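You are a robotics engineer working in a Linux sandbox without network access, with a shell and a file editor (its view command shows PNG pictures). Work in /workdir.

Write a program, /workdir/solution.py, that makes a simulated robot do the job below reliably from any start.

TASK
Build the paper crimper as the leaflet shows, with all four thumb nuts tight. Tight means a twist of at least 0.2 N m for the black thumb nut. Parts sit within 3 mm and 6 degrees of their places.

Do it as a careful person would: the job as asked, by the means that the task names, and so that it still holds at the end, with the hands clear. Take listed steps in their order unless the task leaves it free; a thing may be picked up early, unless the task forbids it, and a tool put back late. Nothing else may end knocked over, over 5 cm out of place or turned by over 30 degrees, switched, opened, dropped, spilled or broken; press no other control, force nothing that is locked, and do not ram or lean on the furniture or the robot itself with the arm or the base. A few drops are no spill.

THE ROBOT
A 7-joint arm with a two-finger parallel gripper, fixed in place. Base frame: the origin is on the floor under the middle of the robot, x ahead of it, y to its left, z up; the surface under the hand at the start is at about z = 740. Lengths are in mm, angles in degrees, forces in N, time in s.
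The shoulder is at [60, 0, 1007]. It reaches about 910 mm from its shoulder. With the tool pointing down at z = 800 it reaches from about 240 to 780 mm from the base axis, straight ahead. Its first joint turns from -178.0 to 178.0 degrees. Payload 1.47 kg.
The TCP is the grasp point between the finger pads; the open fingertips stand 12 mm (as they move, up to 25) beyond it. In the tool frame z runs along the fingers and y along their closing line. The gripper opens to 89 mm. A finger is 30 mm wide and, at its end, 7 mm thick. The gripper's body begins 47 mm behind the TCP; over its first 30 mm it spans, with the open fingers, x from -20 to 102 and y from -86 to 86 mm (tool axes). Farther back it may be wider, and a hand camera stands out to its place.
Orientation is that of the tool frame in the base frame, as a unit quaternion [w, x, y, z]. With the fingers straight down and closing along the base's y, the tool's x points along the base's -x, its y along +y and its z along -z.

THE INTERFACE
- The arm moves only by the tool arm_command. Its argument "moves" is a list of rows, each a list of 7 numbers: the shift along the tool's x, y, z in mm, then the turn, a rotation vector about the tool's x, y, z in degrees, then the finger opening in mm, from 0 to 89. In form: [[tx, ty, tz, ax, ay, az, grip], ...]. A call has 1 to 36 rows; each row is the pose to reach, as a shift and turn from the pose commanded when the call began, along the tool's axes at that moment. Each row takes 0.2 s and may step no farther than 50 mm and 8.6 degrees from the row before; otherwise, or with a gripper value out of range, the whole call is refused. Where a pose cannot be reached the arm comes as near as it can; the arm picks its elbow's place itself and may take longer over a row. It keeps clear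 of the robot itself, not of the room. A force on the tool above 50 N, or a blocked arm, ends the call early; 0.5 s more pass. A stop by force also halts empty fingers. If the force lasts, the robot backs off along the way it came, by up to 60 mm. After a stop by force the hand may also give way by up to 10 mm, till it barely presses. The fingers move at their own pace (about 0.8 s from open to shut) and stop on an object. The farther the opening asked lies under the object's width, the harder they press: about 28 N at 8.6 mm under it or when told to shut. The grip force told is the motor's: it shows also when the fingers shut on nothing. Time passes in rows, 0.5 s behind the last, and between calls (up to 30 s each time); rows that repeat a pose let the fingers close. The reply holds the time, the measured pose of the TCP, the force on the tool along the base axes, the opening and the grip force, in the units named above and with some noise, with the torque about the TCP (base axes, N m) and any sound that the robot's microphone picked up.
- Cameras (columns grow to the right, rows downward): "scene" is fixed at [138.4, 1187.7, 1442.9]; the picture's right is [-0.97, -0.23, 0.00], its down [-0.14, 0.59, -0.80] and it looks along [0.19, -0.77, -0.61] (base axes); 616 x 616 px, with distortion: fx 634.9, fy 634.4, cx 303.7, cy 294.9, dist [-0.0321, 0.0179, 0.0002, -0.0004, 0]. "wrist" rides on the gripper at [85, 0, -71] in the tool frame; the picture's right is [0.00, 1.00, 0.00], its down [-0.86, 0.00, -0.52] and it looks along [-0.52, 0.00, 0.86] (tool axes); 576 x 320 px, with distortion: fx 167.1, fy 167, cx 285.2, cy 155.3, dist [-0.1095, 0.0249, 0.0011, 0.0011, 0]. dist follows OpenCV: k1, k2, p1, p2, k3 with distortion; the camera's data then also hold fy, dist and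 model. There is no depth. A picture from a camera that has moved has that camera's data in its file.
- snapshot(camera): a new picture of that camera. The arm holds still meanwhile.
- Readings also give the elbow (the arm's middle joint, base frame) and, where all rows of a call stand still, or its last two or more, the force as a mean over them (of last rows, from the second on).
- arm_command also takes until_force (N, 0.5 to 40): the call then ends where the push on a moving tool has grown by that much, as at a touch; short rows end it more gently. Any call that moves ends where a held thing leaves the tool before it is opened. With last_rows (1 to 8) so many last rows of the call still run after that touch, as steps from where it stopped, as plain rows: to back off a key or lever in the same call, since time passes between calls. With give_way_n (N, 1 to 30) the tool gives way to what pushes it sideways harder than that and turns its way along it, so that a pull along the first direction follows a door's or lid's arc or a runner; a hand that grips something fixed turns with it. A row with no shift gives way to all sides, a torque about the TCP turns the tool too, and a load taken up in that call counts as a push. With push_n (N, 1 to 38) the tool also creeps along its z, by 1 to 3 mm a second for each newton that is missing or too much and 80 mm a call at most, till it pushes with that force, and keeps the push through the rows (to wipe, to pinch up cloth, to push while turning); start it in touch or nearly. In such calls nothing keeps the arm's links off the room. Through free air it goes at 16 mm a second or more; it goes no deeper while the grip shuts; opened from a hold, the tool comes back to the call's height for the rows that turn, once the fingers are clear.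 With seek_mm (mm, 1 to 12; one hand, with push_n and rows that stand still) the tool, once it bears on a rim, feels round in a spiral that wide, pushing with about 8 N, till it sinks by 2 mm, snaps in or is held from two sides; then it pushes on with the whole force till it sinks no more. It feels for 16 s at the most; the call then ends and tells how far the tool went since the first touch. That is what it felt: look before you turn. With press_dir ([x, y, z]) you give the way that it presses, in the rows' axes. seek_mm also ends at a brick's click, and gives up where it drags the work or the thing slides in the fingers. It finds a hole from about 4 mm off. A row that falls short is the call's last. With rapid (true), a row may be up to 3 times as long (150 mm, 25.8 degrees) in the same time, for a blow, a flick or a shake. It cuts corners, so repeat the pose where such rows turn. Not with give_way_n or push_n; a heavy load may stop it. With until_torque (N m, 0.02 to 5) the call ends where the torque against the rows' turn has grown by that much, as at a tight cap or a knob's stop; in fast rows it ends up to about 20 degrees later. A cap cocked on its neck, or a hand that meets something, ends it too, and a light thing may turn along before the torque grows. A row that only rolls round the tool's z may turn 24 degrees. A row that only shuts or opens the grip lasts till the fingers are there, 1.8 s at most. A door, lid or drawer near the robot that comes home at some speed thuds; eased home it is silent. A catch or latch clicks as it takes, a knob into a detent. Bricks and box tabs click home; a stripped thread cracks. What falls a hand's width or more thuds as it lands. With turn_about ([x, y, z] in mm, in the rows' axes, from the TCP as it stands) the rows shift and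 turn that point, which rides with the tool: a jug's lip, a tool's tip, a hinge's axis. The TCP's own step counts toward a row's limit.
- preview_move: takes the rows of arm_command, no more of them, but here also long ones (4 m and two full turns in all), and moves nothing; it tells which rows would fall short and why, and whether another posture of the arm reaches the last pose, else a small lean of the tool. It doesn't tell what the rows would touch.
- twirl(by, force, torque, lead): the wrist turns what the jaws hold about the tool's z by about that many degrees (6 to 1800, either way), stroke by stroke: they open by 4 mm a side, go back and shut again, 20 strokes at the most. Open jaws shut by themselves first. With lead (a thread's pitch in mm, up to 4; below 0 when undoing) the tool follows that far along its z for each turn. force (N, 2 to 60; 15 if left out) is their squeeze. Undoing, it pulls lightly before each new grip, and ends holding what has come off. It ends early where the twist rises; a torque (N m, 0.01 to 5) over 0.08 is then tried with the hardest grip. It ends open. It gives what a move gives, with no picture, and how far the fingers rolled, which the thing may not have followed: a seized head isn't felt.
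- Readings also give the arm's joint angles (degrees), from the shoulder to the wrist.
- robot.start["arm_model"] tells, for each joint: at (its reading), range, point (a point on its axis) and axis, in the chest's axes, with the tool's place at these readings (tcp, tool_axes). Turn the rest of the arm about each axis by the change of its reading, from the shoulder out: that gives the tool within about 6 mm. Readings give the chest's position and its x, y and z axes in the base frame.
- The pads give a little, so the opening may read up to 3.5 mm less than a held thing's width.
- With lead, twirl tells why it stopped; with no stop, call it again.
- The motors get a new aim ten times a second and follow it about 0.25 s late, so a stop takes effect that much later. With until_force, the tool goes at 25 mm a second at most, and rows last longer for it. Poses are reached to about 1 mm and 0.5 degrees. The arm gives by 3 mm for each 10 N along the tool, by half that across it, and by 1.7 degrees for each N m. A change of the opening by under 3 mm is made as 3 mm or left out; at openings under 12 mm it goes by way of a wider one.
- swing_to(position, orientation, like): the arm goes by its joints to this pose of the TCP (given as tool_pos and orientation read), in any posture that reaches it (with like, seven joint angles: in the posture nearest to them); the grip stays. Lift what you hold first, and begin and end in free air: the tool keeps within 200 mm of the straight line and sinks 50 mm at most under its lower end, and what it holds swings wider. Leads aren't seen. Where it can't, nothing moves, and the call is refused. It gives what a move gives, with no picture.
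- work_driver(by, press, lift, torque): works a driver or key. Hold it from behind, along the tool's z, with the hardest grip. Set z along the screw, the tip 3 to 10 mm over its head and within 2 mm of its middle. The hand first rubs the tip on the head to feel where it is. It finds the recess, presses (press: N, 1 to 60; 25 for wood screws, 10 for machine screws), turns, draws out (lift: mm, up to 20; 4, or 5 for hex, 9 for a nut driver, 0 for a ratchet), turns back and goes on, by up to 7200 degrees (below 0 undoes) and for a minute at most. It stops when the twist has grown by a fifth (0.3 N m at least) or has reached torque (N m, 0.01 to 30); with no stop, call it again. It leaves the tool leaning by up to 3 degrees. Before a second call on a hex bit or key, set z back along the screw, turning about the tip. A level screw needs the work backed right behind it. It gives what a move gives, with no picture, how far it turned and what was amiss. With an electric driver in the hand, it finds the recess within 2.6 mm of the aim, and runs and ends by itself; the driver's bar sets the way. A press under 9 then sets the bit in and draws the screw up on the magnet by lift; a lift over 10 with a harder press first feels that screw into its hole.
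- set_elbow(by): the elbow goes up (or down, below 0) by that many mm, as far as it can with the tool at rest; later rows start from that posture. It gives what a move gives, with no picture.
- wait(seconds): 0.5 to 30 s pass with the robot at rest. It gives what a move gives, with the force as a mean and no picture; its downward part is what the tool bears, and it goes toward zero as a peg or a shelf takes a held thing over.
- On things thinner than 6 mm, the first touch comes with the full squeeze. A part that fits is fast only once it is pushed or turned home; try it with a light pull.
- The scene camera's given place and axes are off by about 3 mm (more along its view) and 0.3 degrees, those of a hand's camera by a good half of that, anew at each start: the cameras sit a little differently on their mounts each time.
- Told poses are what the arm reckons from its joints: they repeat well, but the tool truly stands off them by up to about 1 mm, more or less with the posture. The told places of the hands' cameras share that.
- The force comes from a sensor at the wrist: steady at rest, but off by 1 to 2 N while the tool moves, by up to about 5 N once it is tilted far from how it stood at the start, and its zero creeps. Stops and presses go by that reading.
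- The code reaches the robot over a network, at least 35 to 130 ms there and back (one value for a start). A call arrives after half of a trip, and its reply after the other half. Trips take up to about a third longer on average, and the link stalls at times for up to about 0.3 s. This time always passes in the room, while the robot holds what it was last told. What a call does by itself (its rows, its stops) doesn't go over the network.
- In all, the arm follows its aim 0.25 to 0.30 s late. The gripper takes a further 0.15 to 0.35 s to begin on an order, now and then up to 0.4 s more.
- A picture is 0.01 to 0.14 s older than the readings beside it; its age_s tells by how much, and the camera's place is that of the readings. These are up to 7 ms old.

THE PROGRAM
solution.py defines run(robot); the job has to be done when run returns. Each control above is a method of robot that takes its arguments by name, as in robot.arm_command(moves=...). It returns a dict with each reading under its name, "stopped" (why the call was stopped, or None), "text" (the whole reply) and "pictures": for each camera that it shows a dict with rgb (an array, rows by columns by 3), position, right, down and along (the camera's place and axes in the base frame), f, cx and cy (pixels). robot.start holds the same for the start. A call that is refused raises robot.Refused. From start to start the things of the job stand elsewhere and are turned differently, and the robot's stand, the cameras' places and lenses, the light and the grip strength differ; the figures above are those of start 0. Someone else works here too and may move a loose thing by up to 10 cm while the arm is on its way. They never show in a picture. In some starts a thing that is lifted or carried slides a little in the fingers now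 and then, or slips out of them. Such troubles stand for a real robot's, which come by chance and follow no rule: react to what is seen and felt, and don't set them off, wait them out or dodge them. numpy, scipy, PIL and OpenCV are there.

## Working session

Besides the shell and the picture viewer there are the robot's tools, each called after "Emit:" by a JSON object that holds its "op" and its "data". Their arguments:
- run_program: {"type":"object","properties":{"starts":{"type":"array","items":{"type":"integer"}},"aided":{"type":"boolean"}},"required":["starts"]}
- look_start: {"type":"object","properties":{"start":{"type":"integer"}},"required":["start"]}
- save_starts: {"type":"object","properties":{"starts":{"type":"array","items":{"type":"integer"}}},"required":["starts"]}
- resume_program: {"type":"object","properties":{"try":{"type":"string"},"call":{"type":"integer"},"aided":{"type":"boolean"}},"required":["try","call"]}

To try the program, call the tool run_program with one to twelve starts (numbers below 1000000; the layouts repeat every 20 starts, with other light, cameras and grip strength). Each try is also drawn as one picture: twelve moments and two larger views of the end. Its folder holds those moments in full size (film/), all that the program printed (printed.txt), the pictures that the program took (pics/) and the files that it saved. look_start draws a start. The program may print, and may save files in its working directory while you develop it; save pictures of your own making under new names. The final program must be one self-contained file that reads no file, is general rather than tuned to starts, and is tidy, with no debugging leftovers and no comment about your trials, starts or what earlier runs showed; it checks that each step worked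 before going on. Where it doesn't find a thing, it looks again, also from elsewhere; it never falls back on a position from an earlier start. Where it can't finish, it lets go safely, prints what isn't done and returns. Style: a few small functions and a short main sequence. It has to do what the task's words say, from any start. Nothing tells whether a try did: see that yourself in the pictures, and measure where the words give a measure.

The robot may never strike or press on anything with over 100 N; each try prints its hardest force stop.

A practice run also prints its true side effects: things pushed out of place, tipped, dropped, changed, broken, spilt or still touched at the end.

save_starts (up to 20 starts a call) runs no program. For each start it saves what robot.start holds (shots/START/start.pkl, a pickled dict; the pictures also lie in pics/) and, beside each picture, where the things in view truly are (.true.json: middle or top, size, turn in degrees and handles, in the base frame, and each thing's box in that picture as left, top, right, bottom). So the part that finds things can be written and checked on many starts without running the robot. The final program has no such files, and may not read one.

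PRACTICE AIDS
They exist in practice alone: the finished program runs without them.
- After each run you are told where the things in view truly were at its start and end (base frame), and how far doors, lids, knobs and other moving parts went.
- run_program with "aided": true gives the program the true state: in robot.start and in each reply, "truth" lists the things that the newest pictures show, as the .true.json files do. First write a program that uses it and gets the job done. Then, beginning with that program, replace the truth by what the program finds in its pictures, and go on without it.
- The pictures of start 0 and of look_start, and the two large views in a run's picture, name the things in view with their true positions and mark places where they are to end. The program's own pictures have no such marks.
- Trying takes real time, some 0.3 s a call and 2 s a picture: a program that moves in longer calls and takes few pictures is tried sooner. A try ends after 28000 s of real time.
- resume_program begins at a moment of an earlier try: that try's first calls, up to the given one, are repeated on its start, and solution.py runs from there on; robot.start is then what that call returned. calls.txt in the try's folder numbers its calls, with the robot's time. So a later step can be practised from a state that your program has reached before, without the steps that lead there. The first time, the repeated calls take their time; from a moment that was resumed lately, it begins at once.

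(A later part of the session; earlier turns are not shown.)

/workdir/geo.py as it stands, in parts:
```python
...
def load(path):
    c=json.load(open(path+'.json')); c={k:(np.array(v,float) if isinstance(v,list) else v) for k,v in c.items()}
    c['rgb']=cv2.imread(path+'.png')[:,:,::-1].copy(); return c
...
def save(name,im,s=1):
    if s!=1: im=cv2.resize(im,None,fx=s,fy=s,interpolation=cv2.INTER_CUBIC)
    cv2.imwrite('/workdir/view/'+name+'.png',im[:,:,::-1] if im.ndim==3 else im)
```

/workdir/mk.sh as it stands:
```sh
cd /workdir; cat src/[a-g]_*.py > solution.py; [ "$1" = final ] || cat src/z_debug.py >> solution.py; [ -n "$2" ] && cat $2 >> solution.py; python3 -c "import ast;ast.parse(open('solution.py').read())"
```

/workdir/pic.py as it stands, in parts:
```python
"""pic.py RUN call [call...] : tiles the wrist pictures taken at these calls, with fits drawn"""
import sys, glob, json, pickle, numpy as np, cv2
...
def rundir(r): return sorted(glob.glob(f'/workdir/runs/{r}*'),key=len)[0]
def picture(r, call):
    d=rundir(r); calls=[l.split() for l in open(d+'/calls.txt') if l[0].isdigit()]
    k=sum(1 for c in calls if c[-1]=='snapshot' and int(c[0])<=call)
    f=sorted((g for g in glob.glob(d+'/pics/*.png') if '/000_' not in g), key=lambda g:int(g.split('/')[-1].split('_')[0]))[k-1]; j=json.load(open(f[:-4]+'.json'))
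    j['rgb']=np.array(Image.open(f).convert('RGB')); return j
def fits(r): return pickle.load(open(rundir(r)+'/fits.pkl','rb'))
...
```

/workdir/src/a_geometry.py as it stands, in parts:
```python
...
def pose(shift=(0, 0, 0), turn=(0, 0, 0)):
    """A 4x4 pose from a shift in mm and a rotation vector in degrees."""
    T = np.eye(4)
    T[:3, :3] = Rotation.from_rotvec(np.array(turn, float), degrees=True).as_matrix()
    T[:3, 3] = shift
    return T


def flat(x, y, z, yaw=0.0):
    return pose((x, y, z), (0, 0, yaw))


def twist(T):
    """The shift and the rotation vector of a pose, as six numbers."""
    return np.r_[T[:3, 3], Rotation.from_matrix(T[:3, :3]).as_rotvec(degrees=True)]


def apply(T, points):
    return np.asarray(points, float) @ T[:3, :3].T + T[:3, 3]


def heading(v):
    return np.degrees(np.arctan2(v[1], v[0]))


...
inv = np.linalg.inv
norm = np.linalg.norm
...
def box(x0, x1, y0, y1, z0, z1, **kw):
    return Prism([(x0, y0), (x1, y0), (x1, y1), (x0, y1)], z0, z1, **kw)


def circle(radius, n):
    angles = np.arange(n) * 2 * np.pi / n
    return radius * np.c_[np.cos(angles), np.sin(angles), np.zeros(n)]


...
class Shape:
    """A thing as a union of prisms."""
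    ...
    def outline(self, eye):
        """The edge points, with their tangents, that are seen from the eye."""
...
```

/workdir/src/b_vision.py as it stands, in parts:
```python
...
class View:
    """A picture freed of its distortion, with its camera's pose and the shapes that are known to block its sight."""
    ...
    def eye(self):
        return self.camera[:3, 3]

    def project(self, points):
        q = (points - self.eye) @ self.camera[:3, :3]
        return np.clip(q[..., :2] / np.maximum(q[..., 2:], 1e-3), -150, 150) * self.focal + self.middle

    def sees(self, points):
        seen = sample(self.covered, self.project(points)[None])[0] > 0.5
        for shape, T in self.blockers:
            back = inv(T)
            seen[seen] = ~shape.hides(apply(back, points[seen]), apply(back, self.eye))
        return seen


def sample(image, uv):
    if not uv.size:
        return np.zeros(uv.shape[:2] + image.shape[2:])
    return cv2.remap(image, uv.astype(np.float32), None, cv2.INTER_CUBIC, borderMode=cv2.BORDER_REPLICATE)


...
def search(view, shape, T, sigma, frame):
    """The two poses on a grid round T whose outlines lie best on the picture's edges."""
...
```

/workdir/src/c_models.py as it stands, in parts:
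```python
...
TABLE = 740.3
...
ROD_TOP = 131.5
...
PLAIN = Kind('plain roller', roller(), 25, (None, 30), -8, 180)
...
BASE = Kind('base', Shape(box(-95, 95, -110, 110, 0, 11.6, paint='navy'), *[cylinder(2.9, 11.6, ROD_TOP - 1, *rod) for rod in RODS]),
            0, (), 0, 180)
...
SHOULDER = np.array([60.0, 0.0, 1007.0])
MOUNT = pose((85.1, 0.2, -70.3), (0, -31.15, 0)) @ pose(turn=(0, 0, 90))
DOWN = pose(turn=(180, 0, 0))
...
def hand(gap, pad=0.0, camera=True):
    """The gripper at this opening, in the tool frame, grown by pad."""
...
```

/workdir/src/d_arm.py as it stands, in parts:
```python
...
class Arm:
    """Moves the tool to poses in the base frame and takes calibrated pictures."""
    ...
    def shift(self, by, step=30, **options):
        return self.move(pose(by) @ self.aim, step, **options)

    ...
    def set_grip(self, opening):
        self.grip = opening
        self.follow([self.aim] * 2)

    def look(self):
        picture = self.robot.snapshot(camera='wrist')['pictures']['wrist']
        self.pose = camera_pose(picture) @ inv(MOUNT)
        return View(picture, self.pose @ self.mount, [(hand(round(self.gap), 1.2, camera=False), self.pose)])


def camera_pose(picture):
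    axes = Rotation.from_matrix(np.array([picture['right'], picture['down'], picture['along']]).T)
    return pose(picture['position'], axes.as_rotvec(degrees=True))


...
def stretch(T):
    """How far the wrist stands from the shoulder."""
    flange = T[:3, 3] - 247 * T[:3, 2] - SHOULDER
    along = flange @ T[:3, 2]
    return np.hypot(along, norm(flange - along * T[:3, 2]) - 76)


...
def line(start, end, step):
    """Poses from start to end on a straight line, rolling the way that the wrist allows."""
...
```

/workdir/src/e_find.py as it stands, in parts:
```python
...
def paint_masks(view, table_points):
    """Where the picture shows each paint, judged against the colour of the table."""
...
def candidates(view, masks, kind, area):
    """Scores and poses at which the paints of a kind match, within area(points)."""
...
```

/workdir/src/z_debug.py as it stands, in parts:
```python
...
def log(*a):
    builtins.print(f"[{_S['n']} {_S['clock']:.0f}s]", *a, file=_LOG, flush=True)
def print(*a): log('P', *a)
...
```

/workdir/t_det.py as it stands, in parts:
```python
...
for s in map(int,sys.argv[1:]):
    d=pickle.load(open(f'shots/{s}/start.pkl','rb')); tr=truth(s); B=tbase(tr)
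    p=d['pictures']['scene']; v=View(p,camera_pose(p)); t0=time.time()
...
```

View /workdir/view/p.png

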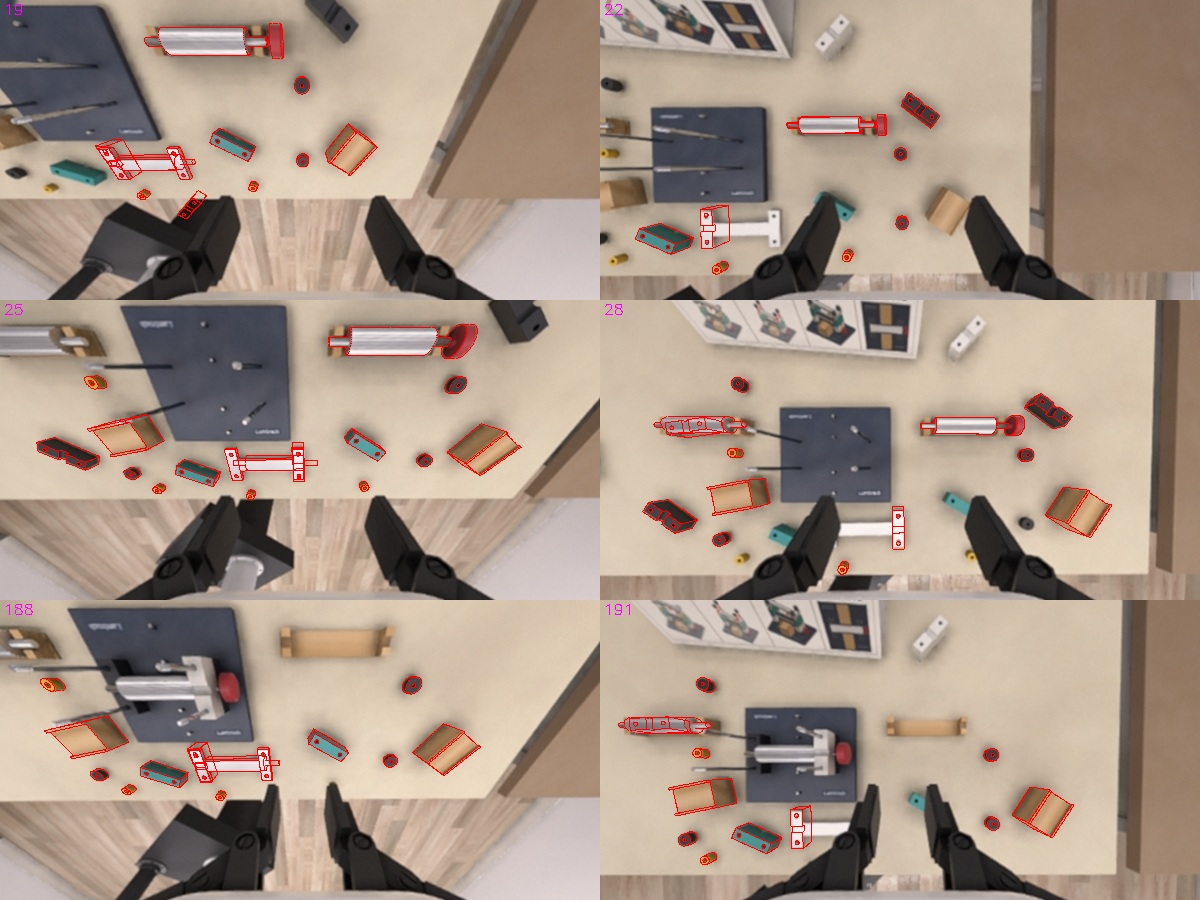

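```bash
cd /workdir && ls shots/2 shots/2/pics; python3 -c "
import json;d=json.load(open('shots/2/pics/000_scene.true.json'));print(type(d)); print(json.dumps(d)[:900])"
cat > t_leaf.py <<'E'
from pic import *
tiles=[]
for s in range(20):
    st=pickle.load(open(f'shots/{s}/start.pkl','rb')); p=st['pictures']['scene']; v=View(p,camera_pose(p))
    tr=json.load(open(f'shots/{s}/pics/000_scene.true.json')); tr=tr if isinstance(tr,list) else tr['things']
    aim = v.eye + v.camera[:3, 2] * (TABLE - v.eye[2]) / v.camera[2, 2]
    masks = paint_masks(v, aim + np.mgrid[-300:301:20, -300:301:20, :1].reshape(3, -1).T)
    T=candidates(v, masks, BASE, lambda p: np.abs(norm(p[..., :2], axis=-1) - 550) < 350)[0][1]
    T=T if T[:2, 0] @ T[:2, 3] > 0 else T @ flat(0, 0, 0, 180)
    ys,xs=np.meshgrid(np.arange(620,-620,-4.),np.arange(440,-360,-4.))
    g=apply(T,np.stack([xs,ys,0*xs],-1)); im=sample(v.rgb,v.project(g)).clip(0,255).astype(np.uint8).copy()
    P=lambda x,y:(int((620-y)/4),int((440-x)/4))
    cv2.rectangle(im,P(195,270),P(400,-270),(255,0,0),1); cv2.line(im,P(-300,600),P(-300,-600),(0,0,255),1); cv2.putText(im,str(s),(3,14),0,.5,(255,0,255),1)
    tiles.append(im)
Image.fromarray(np.vstack([np.hstack(tiles[i:i+4]) for i in range(0,20,4)])).save('view/p.png')
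E
python3 t_leaf.py
```

```text
shots/2:
pics
start.pkl

shots/2/pics:
000_scene.json
000_scene.png
000_scene.true.json
000_wrist.json
000_wrist.png
000_wrist.true.json
<class 'dict'>
{"time_s": 0.0, "things": [{"name": "black side block", "centre": [164.0, 486.0, 753.0], "size": [22.0, 74.0, 26.0], "yaw": 9.0, "tilt": 0, "foot_top_z": [740.0, 766.0], "box": [214, 396, 266, 438]}, {"name": "black side block", "centre": [838.0, 102.0, 753.0], "size": [22.0, 74.0, 26.0], "yaw": 8.0, "tilt": 0, "foot_top_z": [740.0, 766.0], "box": [263, 163, 296, 185]}, {"name": "white side block", "centre": [117.0, 684.0, 755.0], "size": [22.0, 74.0, 31.0], "yaw": -45.0, "tilt": 0, "foot_top_z": [740.0, 771.0], "box": [85, 464, 146, 506]}, {"name": "white side block", "centre": [819.0, 316.0, 755.0], "size": [22.0, 74.0, 31.0], "yaw": -87.0, "tilt": 0, "foot_top_z": [740.0, 771.0], "box": [179, 183, 203, 212]}, {"name": "teal side block", "centre": [303.0, 284.0, 754.0], "size": [22.0, 74.0, 28.0], "yaw": -160.0, "tilt": 0, "foot_top_z": [740.0, 768.0], "box": [299, 308, 340, 346]}, {"n
```

View /workdir/view/p.png

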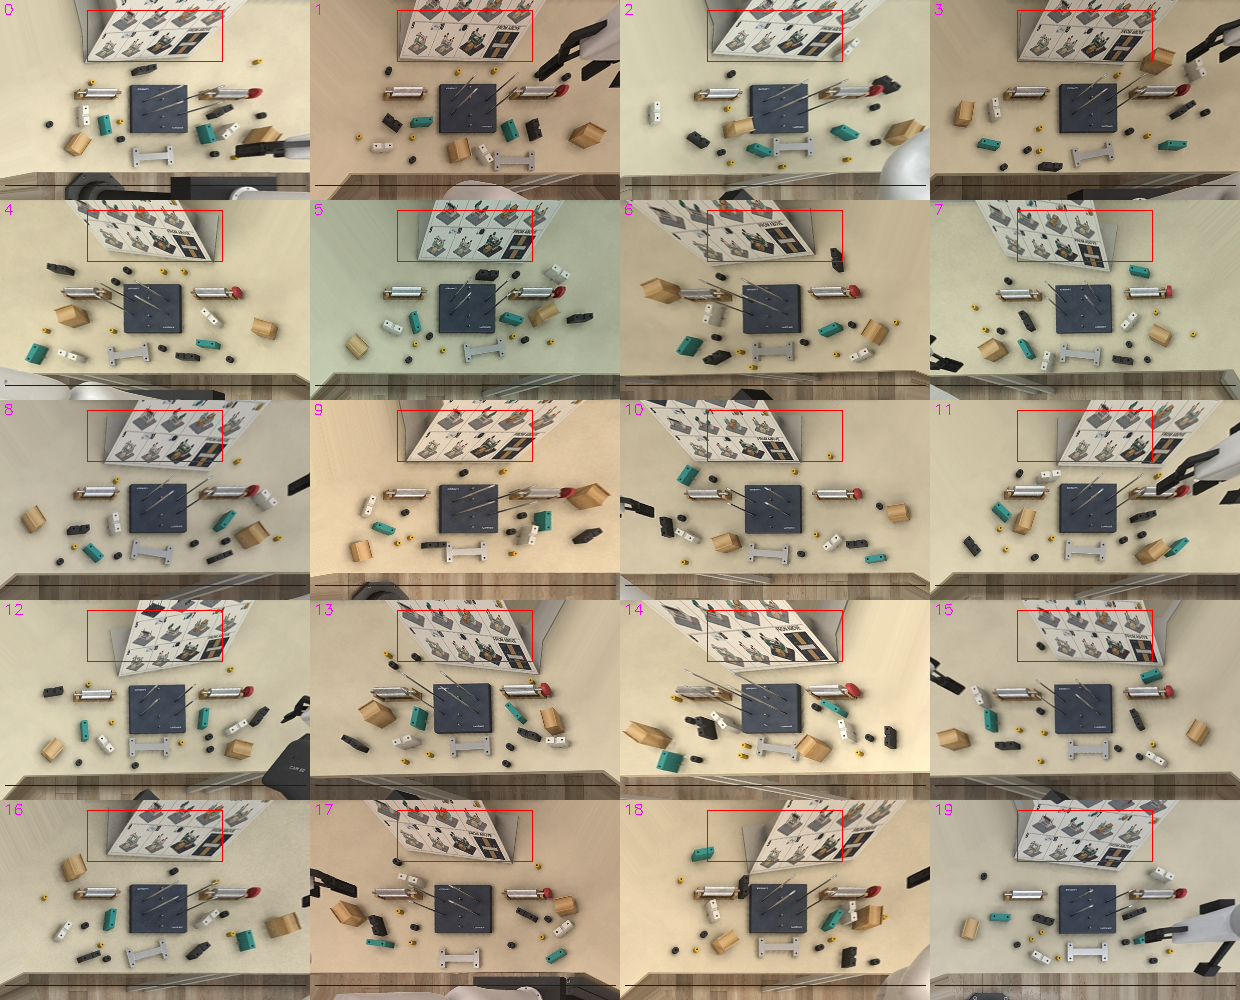

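```bash
cd /workdir && cat > hz.py <<'E'
"""offline harness: views of a run with calibrated cameras"""
from pic import *
import re, time
np.set_printoptions(precision=2, suppress=True, linewidth=200)
def run_views(r):
    d=rundir(r); calls=[l.split() for l in open(d+'/calls.txt') if l[0].isdigit()]
    snaps=[int(c[0]) for c in calls if c[-1]=='snapshot']
    F=fits(r); f=F[0]; mount=inv(f['tool'])@f['camera']
    gaps={}; base=None
    for l in open(d+'/log.txt'):
        m=re.match(r'\[(\d+) .* g ([\d.]+) ',l)
        if m: gaps[int(m[1])]=float(m[2])
        m=re.search(r'< calibrate \(([-\d.]+),([-\d.]+),([-\d.]+) y([-\d.]+)',l)
        if m: base=flat(*map(float,m.groups()))
    def view(c):
        p=picture(r,c)
        if p['rgb'].shape[0]>400: return View(p,camera_pose(p))
        tool=camera_pose(p)@inv(MOUNT); g=gaps[max(k for k in gaps if k<=c)]
        return View(p,tool@mount,[(hand(round(g),1.2,camera=False),tool)])
    return snaps, view, base
def show(views, items=(), S=1, crop=None, n=None, name='view/p.png'):
    tiles=[]
    for v,its in zip(views,items or [[]]*len(views)):
        im=cv2.resize(v.rgb.clip(0,255).astype(np.uint8),None,fx=S,fy=S,interpolation=cv2.INTER_CUBIC)
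        for sh,T in its:
            pts,_=sh.outline(apply(inv(T),v.eye))
            for u in v.project(apply(T,pts)): cv2.circle(im,tuple(np.round((u+.5)*S-.5).astype(int).clip(-999,9999).tolist()),0,(255,0,0),-1)
        c=crop or ([28,30,628,330] if v.rgb.shape[0]<500 else [48,48,648,648])
        tiles.append(im[int(c[1]*S):int(c[3]*S),int(c[0]*S):int(c[2]*S)].copy())
    n=n or max(1,min(len(tiles),1250//tiles[0].shape[1]))
    while len(tiles)%n: tiles.append(0*tiles[0])
    Image.fromarray(np.vstack([np.hstack(tiles[i:i+n]) for i in range(0,len(tiles),n)])).save(name)
E
cat > t1.py <<'E'
from hz import *
snaps,view,base=run_views('017_start28'); print(snaps[:16])
v=view(155); masks=paint_masks(v, apply(base, np.mgrid[-200:181:20, -600:601:20, :1].reshape(3, -1).T))
for s,T in candidates(v,masks,PLAIN,lambda p:p[...,0]>0):
    sh=PLAIN.shape; tops = apply(T, sh.faces[sh.faces[:, 5] > 0.5, :3] * [1.2, 1.1, 1]); print(s,T[:3,3],v.sees(tops).mean())
show([view(c) for c in snaps[2:6]])
E
python3 t1.py
```

```text
[1, 2, 6, 9, 12, 16, 20, 23, 27, 30, 34, 37, 40, 43, 47, 49]
0.93184704 [585.08 499.61 765.3 ] 0.9375
0.6700533 [971.08 641.61 765.3 ] 1.0
0.5780775 [685.08 211.61 765.3 ] 0.9321428571428572
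```

View /workdir/view/p.png

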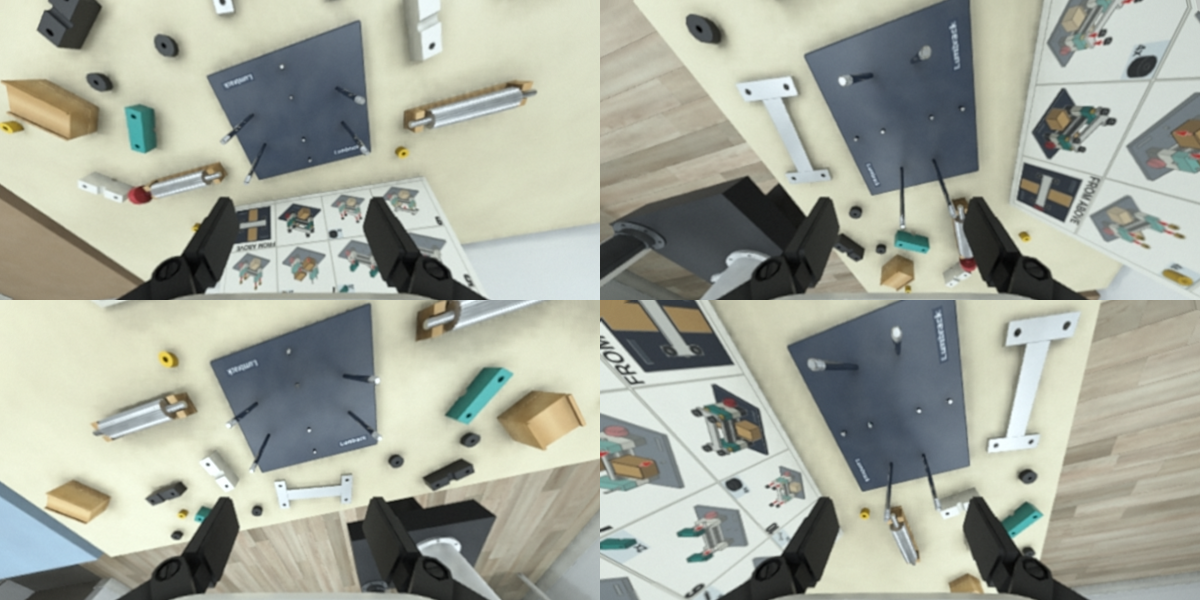

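```bash
cd /workdir && cat > t2.py <<'E'
from hz import *
BOARD = pose(turn=(0, 35, 0))
LEAF = Shape(box(0,2,-210,210,0,300,place=BOARD))
def find_leaflet(views, base):
    face = np.array([(0, y, 8) for y in range(-200, 201, 20)] + [(0, y, z) for y in (-203, 203) for z in range(15, 90, 10)])
    on, off = apply(BOARD, face), apply(BOARD, face * [1, 1.07, 1]) - np.outer(face[:, 2] == 8, (14, 0, 6.5))
    shifts = np.mgrid[120:270:3, -150:151:5, :1].reshape(3, -1).T
    tables = [paint_masks(view, apply(base, np.mgrid[-200:121:20, -400:401:20, :1].reshape(3, -1).T))['table'] for view in views]
    found = []
    for yaw in np.arange(-18, 19, 1.5):
        score = sum(sign * sample(table, view.project(apply(base, apply(flat(0, 0, 0, yaw), points) + shifts[:, None]))).mean(1)
                    for view, table in zip(views, tables) for sign, points in ((1, off), (-1, on)))
        found.append((score.max(), base @ flat(*shifts[score.argmax()], yaw)))
    return max(found, key=lambda f: f[0])
V=[];I=[]
for r in sorted(glob.glob('runs/01[67]*'))[:9]:
    r=r[5:]; snaps,view,base=run_views(r); vs=[view(c) for c in snaps[2:6]]; t=time.time()
    s,T=find_leaflet(vs,base); print(r,round(s,2),twist(inv(base)@T),round(time.time()-t,1)); V+=[view(1)]; I+=[[(LEAF,T)]]
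    if r in('017_start22',): cv2.imwrite('view/m.png',np.hstack([255*paint_masks(v, apply(base, np.mgrid[-200:121:20, -400:401:20, :1].reshape(3, -1).T))['table'] for v in vs[:2]]))
show(V,I,S=0.68)
E
python3 t2.py
```

```text
016_start0 1.24 [210.   85.    0.    0.    0.    4.5] 1.2
016_start16 1.85 [210.  -15.    0.    0.    0.   -1.5] 1.2
016_start4 2.53 [207.  -25.    0.    0.    0.   -7.5] 1.2
017_start22 2.75 [207.   50.    0.    0.    0.   -4.5] 1.2
017_start27 2.76 [186. 100.   0.   0.   0.  -9.] 1.2
017_start28 1.75 [171.   5.   0.   0.   0.  -3.] 1.3
017_start33 2.62 [159.  -95.    0.    0.    0.   -7.5] 1.3
017_start34 2.97 [162.  -50.    0.    0.    0.    4.5] 1.3
017_start39 2.18 [177.   75.    0.    0.    0.   -7.5] 1.3[ WARN:0@6.534] global loadsave.cpp:1063 imwrite_ Unsupported depth image for selected encoder is fallbacked to CV_8U.
```

View /workdir/view/p.png

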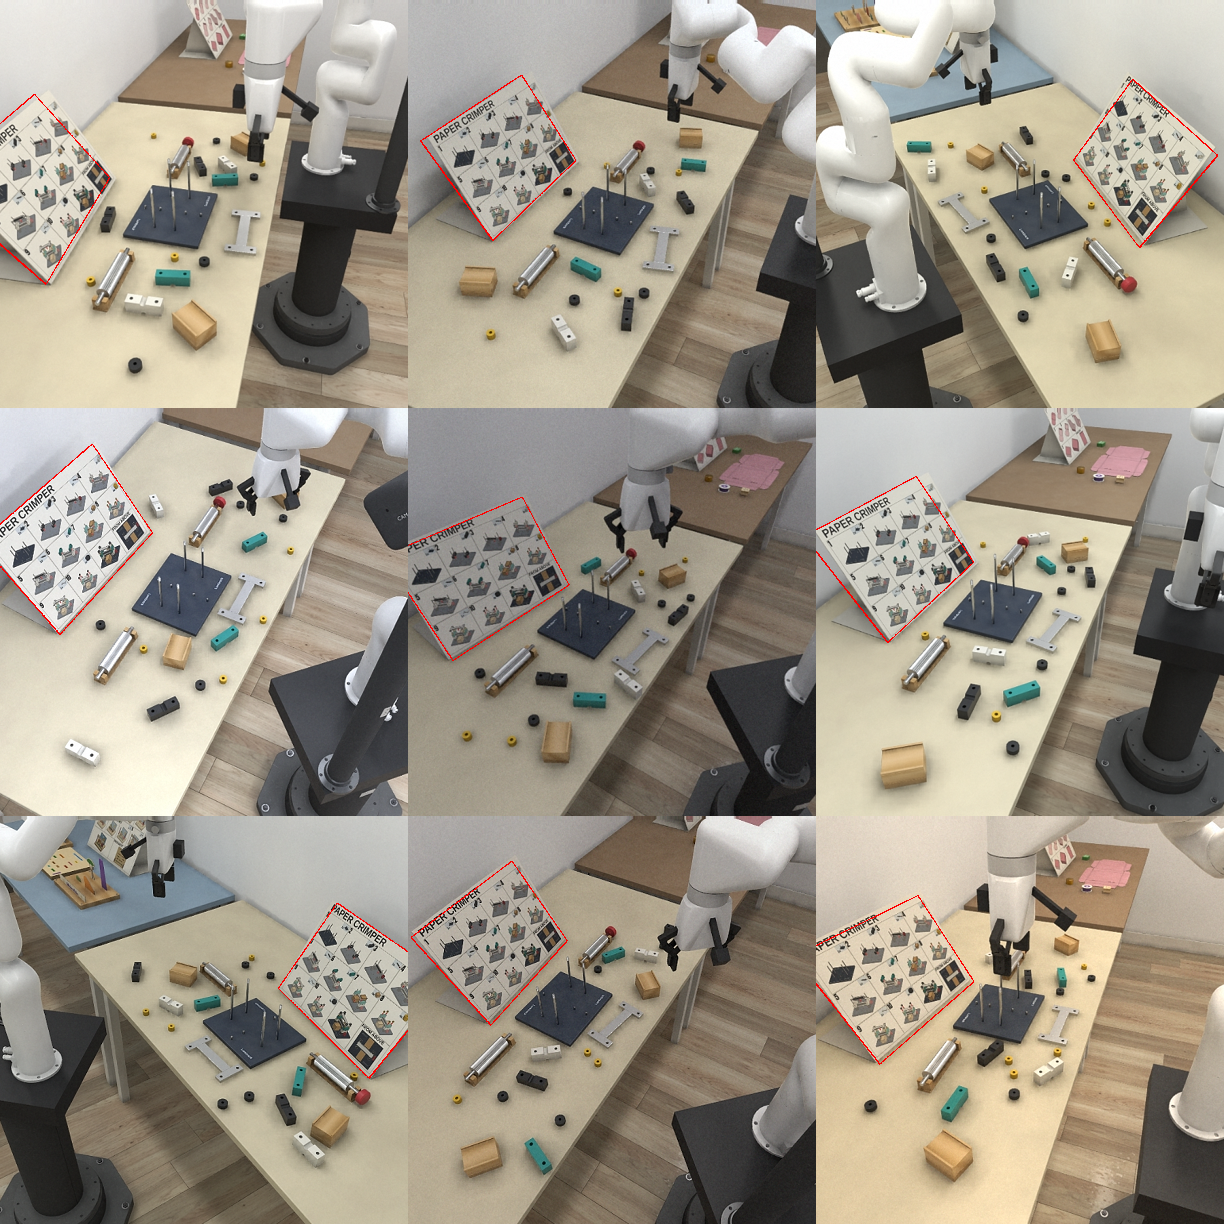

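```bash
cd /workdir && python3 - <<'E'
import glob,re,collections
S=collections.defaultdict(list); Tk=collections.defaultdict(list)
for d in sorted(glob.glob('runs/01[67]*')):
    for l in open(d+'/log.txt'):
        m=re.search(r'> build (\w+ \w+)',l)
        if m: k=m[1]
        if 'P seated' in l:
            v=[float(x) for x in re.findall(r'-?\d+\.?\d*',l.split('seated')[1])]; S[k].append(f'{v[0]:.2f}/{v[3]:.0f}')
for k,v in S.items(): print(k,' '.join(v))
E
cat > t3.py <<'E'
from hz import *
for s in range(20):
    st=pickle.load(open(f'shots/{s}/start.pkl','rb')); p=st['pictures']['scene']; v=View(p,camera_pose(p))
    tr=json.load(open(f'shots/{s}/pics/000_scene.true.json'))['things']
    aim = v.eye + v.camera[:3, 2] * (TABLE - v.eye[2]) / v.camera[2, 2]
    masks = paint_masks(v, aim + np.mgrid[-300:301:20, -300:301:20, :1].reshape(3, -1).T)
    T=candidates(v, masks, BASE, lambda p: np.abs(norm(p[..., :2], axis=-1) - 550) < 350)[0][1]
    T=T if T[:2, 0] @ T[:2, 3] > 0 else T @ flat(0, 0, 0, 180)
    d=lambda p: round(norm((apply(T,p)-SHOULDER)[:2]))
    print(s, T[:2,3].round(), round(heading(T[:3,0])), 'base',d((0,0,0)),'rollers',d((55,-250,0)),d((55,250,0)),'feed hover stretch',round(stretch(T@pose((55,0,ROD_TOP+12+22+22))@DOWN)), round(stretch(T@pose((26,68,ROD_TOP+90))@DOWN)), 'min x', round(min(apply(inv(T),t['centre'])[0] for t in tr)))
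print([(j['range']) for j in st['arm_model']['joints']] if 'joints' in st['arm_model'] else st['arm_model'])
E
python3 t3.py
```

```text
0 [421. 361.] 0 base 510 rollers 430 739 feed hover stretch 503 540 min x -183
1 [ 527. -152.] 0 base 492 rollers 659 531 feed hover stretch 497 470 min x -204
2 [480. 346.] 44 base 544 rollers 665 632 feed hover stretch 549 532 min x -232
3 [481. 206.] 0 base 469 rollers 478 660 feed hover stretch 474 492 min x -234
4 [487. 100.] 0 base 438 rollers 505 595 feed hover stretch 449 454 min x -198
5 [582. 199.] 0 base 558 rollers 579 731 feed hover stretch 560 570 min x -167
6 [484. 334.] 44 base 540 rollers 665 624 feed hover stretch 545 527 min x -229
7 [404. 473.] 44 base 585 rollers 648 722 feed hover stretch 588 585 min x -204
8 [529. 251.] 0 base 532 rollers 524 725 feed hover stretch 532 551 min x -196
9 [529. 144.] 0 base 490 rollers 534 655 feed hover stretch 496 504 min x -175
10 [528.  51.] 0 base 470 rollers 559 603 feed hover stretch 479 477 min x -207
11 [580. 109.] 0 base 531 rollers 592 678 feed hover stretch 536 537 min x -180
12 [413. 406.] 44 base 538 rollers 625 662 feed hover stretch 544 537 min x -211
13 [588. 233.] 44 base 577 rollers 747 599 feed hover stretch 578 546 min x -209
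14 [559. 407.] 44 base 644 rollers 760 724 feed hover stretch 645 625 min x -217
15 [478. 348.] 44 base 544 rollers 665 634 feed hover stretch 550 533 min x -211
16 [570. 203.] 0 base 549 rollers 567 724 feed hover stretch 551 562 min x -189
17 [429. 247.] 0 base 444 rollers 424 653 feed hover stretch 447 474 min x -194
18 [530.  50.] 0 base 473 rollers 562 605 feed hover stretch 482 479 min x -194
19 [ 586. -202.] 0 base 563 rollers 736 583 feed hover stretch 564 531 min x -197
{'at': [-37.12, -14.41, 5.81, 119.07, 1.48, 75.29, 148.11], 'range': [[-175.0, 175.0], [-116.0, 118.0], [-175.0, 175.0], [-3.0, 181.0], [-175.0, 175.0], [-95.0, 178.0], [-175.0, 175.0]], 'point': [[60.0, 0.0, 0.0], [60.0, 0.0, 0.0], [1.9, 44.0, 283.8], [45.4, 17.7, 296.8], [344.5, -165.9, 284.7], [344.5, -165.9, 284.7], [409.0, -206.0, 187.6]], 'axis': [[0.0, 0.0, 1.0], [0.6035, 0.7974, 0.0], [-0.1984, 0.1502, 0.9685], [0.5223, 0.8524, -0.0252], [0.8213, -0.5107, -0.2542], [0.528, 0.8492, -0.0001], [-0.0003, 0.0, -1.0]], 'slides': [False, False, False, False, False, False, False], 'tcp': [409.0, -206.0, 37.8], 'tool_axes': [[-1.0, -0.0003, 0.0003], [-0.0003, 1.0, 0.0001], [-0.0003, 0.0, -1.0]]}Traceback (most recent call last):
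  File "<stdin>", line 8, in <module>
NameError: name 'k' is not defined. Did you mean: 'Tk'?
```

```bash
cd /workdir && python3 - <<'E'
import glob,re,collections,pickle,json
S=collections.defaultdict(list); k=None
for d in sorted(glob.glob('runs/01[67]*')):
    for l in open(d+'/log.txt'):
        m=re.search(r'> build (\w+ \w+)',l)
        if m: k=m[1]
        if 'P seated' in l:
            v=[float(x) for x in re.findall(r'-?\d+\.?\d*',l.split('seated')[1])]; S[k].append(f'{v[0]:.2f}/{v[3]:.0f}')
for k,v in S.items(): print(k,' '.join(v))
print({(round(pickle.load(open(f'shots/{s}/start.pkl','rb'))['chest position'][2]), min(t['foot_top_z'][0] for t in json.load(open(f'shots/{s}/pics/000_scene.true.json'))['things'])) for s in range(20)})
E
grep -h "P twirl" runs/016_start4/log.txt | head -8;  grep -h "mount" runs/016*/log.txt | cut -c1-300
```

```text
None 0.73/-0 0.78/-1 0.79/-1 0.96/0 0.95/1 0.67/0 0.91/0 0.93/-0 0.94/2 0.74/-1 0.95/0 0.81/-0 0.81/-0 0.89/-0 0.87/0 0.88/0 0.63/0 0.93/-0 0.66/-0 0.71/-2 0.77/0 0.79/-0 0.94/-0 0.95/0 0.57/-2 0.89/0 0.91/0 0.90/1 0.84/0 0.92/-0 0.94/1 0.89/0 0.89/0 0.87/0 0.97/-0 0.84/-0 0.95/-0 0.91/0 0.66/-0 0.75/-2 0.78/2 0.95/-0 0.96/1 0.75/-0 0.93/0 0.92/-0 0.89/1 0.79/2 0.97/-0 0.78/-0 0.89/0 0.89/1 0.86/-0 0.84/-0 0.87/0 0.89/0 0.88/0 0.57/-1 0.59/-0 0.79/2 0.95/1 0.64/-0 0.61/-1 0.81/2 0.95/0 0.60/0 0.68/1 0.76/-0 0.94/1 0.93/2 0.75/1 0.64/-1 0.61/2 0.61/-2 0.73/1 0.96/1 0.94/1 0.89/-22 0.75/0 0.67/1 0.74/1 0.97/-0 0.97/-0 0.84/0 0.88/0
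{(1007, 740.0)}
[472 816s] P twirl [-0.1 -0.5] 3.5 900.0 7 False
[474 878s] P twirl [-0.2  0.1] 0.8 900.0 7 False
[476 916s] P twirl [-0.7 -0.3] -1.4 376.0 5 True
[502 1011s] P twirl [-0.2  0.5] 3.6 900.0 7 False
[504 1072s] P twirl [-0.6 -0. ] 0.8 900.0 7 False
[506 1109s] P twirl [ 0.1 -0.3] -0.5 387.0 5 True
[525 1193s] P twirl [-0.6 -0.2] 3.9 900.0 6 False
[527 1254s] P twirl [-1.1 -0.2] 1.3 900.0 6 False
[642 1749s] mount [-0.24 -0.   -0.25  0.01  0.01  0.  ] [0.29 0.23 0.24 0.05 0.05 0.05] {'t_snapshot': 78, 't_arm_command': 1333, 't_swing_to': 21, 't_twirl': 2274} real 3829
[508 1482s] mount [-0.12  0.32 -0.11  0.06  0.03 -0.02] [0.25 0.23 0.2  0.05 0.06 0.05] {'t_snapshot': 62, 't_arm_command': 971, 't_swing_to': 12, 't_twirl': 2216} real 3343
[586 1570s] mount [-0.3   0.06 -0.24  0.04 -0.01  0.  ] [0.27 0.27 0.23 0.06 0.06 0.05] {'t_snapshot': 59, 't_arm_command': 1311, 't_swing_to': 27, 't_twirl': 2203} real 3681
```

```bash
cd /workdir && cat > src/x_exp.py <<'E'

def run(robot):
    arm = Arm(robot); arm.grip = 34
    def st(s): builtins.print(s, arm.reply['clock'], arm.pose[:3,3].round(1), arm.gap, arm.reply['grip_force'], arm.reply['stopped'])
    arm.shift((0, 0, -14), 4); arm.set_grip(12); st('shut'); arm.look()
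    arm.shift((0, 0, 35), 8); st('lift'); arm.look()
    arm.shift((0, 0, 120), 25); st('up'); arm.look()
    arm.shift((0, 100, 0), 40); st('across'); arm.look()
E
bash mk.sh dbg src/x_exp.py; head -3 runs/017_start39/calls.txt; grep -n "^20[5-9]" runs/017_start39/calls.txt
```

```text
1 0.1 s snapshot
2 0.2 s snapshot
3 3.5 s arm_command
205:205 373.7 s arm_command
206:206 375.7 s arm_command
207:207 377.4 s arm_command
208:208 377.5 s snapshot
209:209 379.3 s arm_command
```

Emit:
{"op": "resume_program", "data": {"try": "017_start39", "call": 206}}

```text
start 39: the program ran to its end; ended at 384 s after 9 calls; force stops 0; side effects: none; picture: runs/018_start39/film.png
truly, at the start (base frame, mm): black side block middle [539.0, -24.0, 753.0], turned -18.0 degrees; black side block middle [560.0, -379.0, 753.0], turned -159.0 degrees; white side block middle [389.0, -7.0, 755.0], turned -31.0 degrees; white side block middle [709.0, -482.0, 755.0], turned 152.0 degrees; teal side block middle [549.0, 148.0, 754.0], turned -3.0 degrees; teal side block middle [464.0, -423.0, 754.0], turned 21.0 degrees; knob roller middle [634.0, -461.0, 765.0], turned -90.0 degrees; plain roller middle [636.0, 50.0, 765.0], turned -90.0 degrees; crimper bridge middle [413.0, -200.0, 744.0], turned -90.0 degrees; yellow buffer middle [389.0, -86.0, 747.0], turned 145.0 degrees; yellow buffer middle [464.0, 20.0, 747.0], turned 150.0 degrees; yellow buffer middle [491.0, -19.0, 747.0], turned 81.0 degrees; yellow buffer middle [413.0, -524.0, 747.0], turned -52.0 degrees; feed block middle [501.0, 267.0, 762.0], turned -106.0 degrees; feed block middle [500.0, -632.0, 762.0], turned 60.0 degrees; black thumb nut middle [442.0, 79.0, 747.0], turned 101.0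 degrees
truly, at the end (base frame, mm): black side block middle [581.0, -268.0, 767.0], turned -90.0 degrees; black side block middle [581.0, -132.0, 767.0], turned -90.0 degrees; white side block middle [580.0, -267.0, 795.0], turned -90.0 degrees; white side block middle [580.0, -132.0, 795.0], turned -90.0 degrees; teal side block middle [548.0, 148.0, 754.0], turned -3.0 degrees; teal side block middle [580.0, -267.0, 825.0], turned 90.0 degrees; knob roller middle [581.0, -209.0, 780.0], turned -90.0 degrees; plain roller middle [581.0, -199.0, 811.0], turned 90.0 degrees; crimper bridge middle [413.0, -200.0, 744.0], turned -90.0 degrees; yellow buffer middle [389.0, -86.0, 747.0], turned 145.0 degrees; yellow buffer middle [464.0, 20.0, 747.0], turned 150.0 degrees; yellow buffer middle [491.0, -19.0, 747.0], turned 81.0 degrees; yellow buffer middle [413.0, -524.0, 747.0], turned -52.0 degrees; feed block middle [501.0, 267.0, 762.0], turned -106.0 degrees; feed block middle [500.0, -632.0, 762.0], turned 60.0 degrees; black thumb nut middle [442.0, 79.0, 747.0], turned 101.0 degrees
shut 378.6 [548.6 146.6 769.9] 22.1 27.4 None
lift 380.5 [548.7 146.7 804.9] 11.7 0.0 stopped in row 5: the held thing left the tool; the commanded pose is now the measured one
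up 382.4 [548.4 146.8 924.9] 11.7 0.0 None
across 383.8 [549.1 246.2 925.1] 11.7 0.1 None
```

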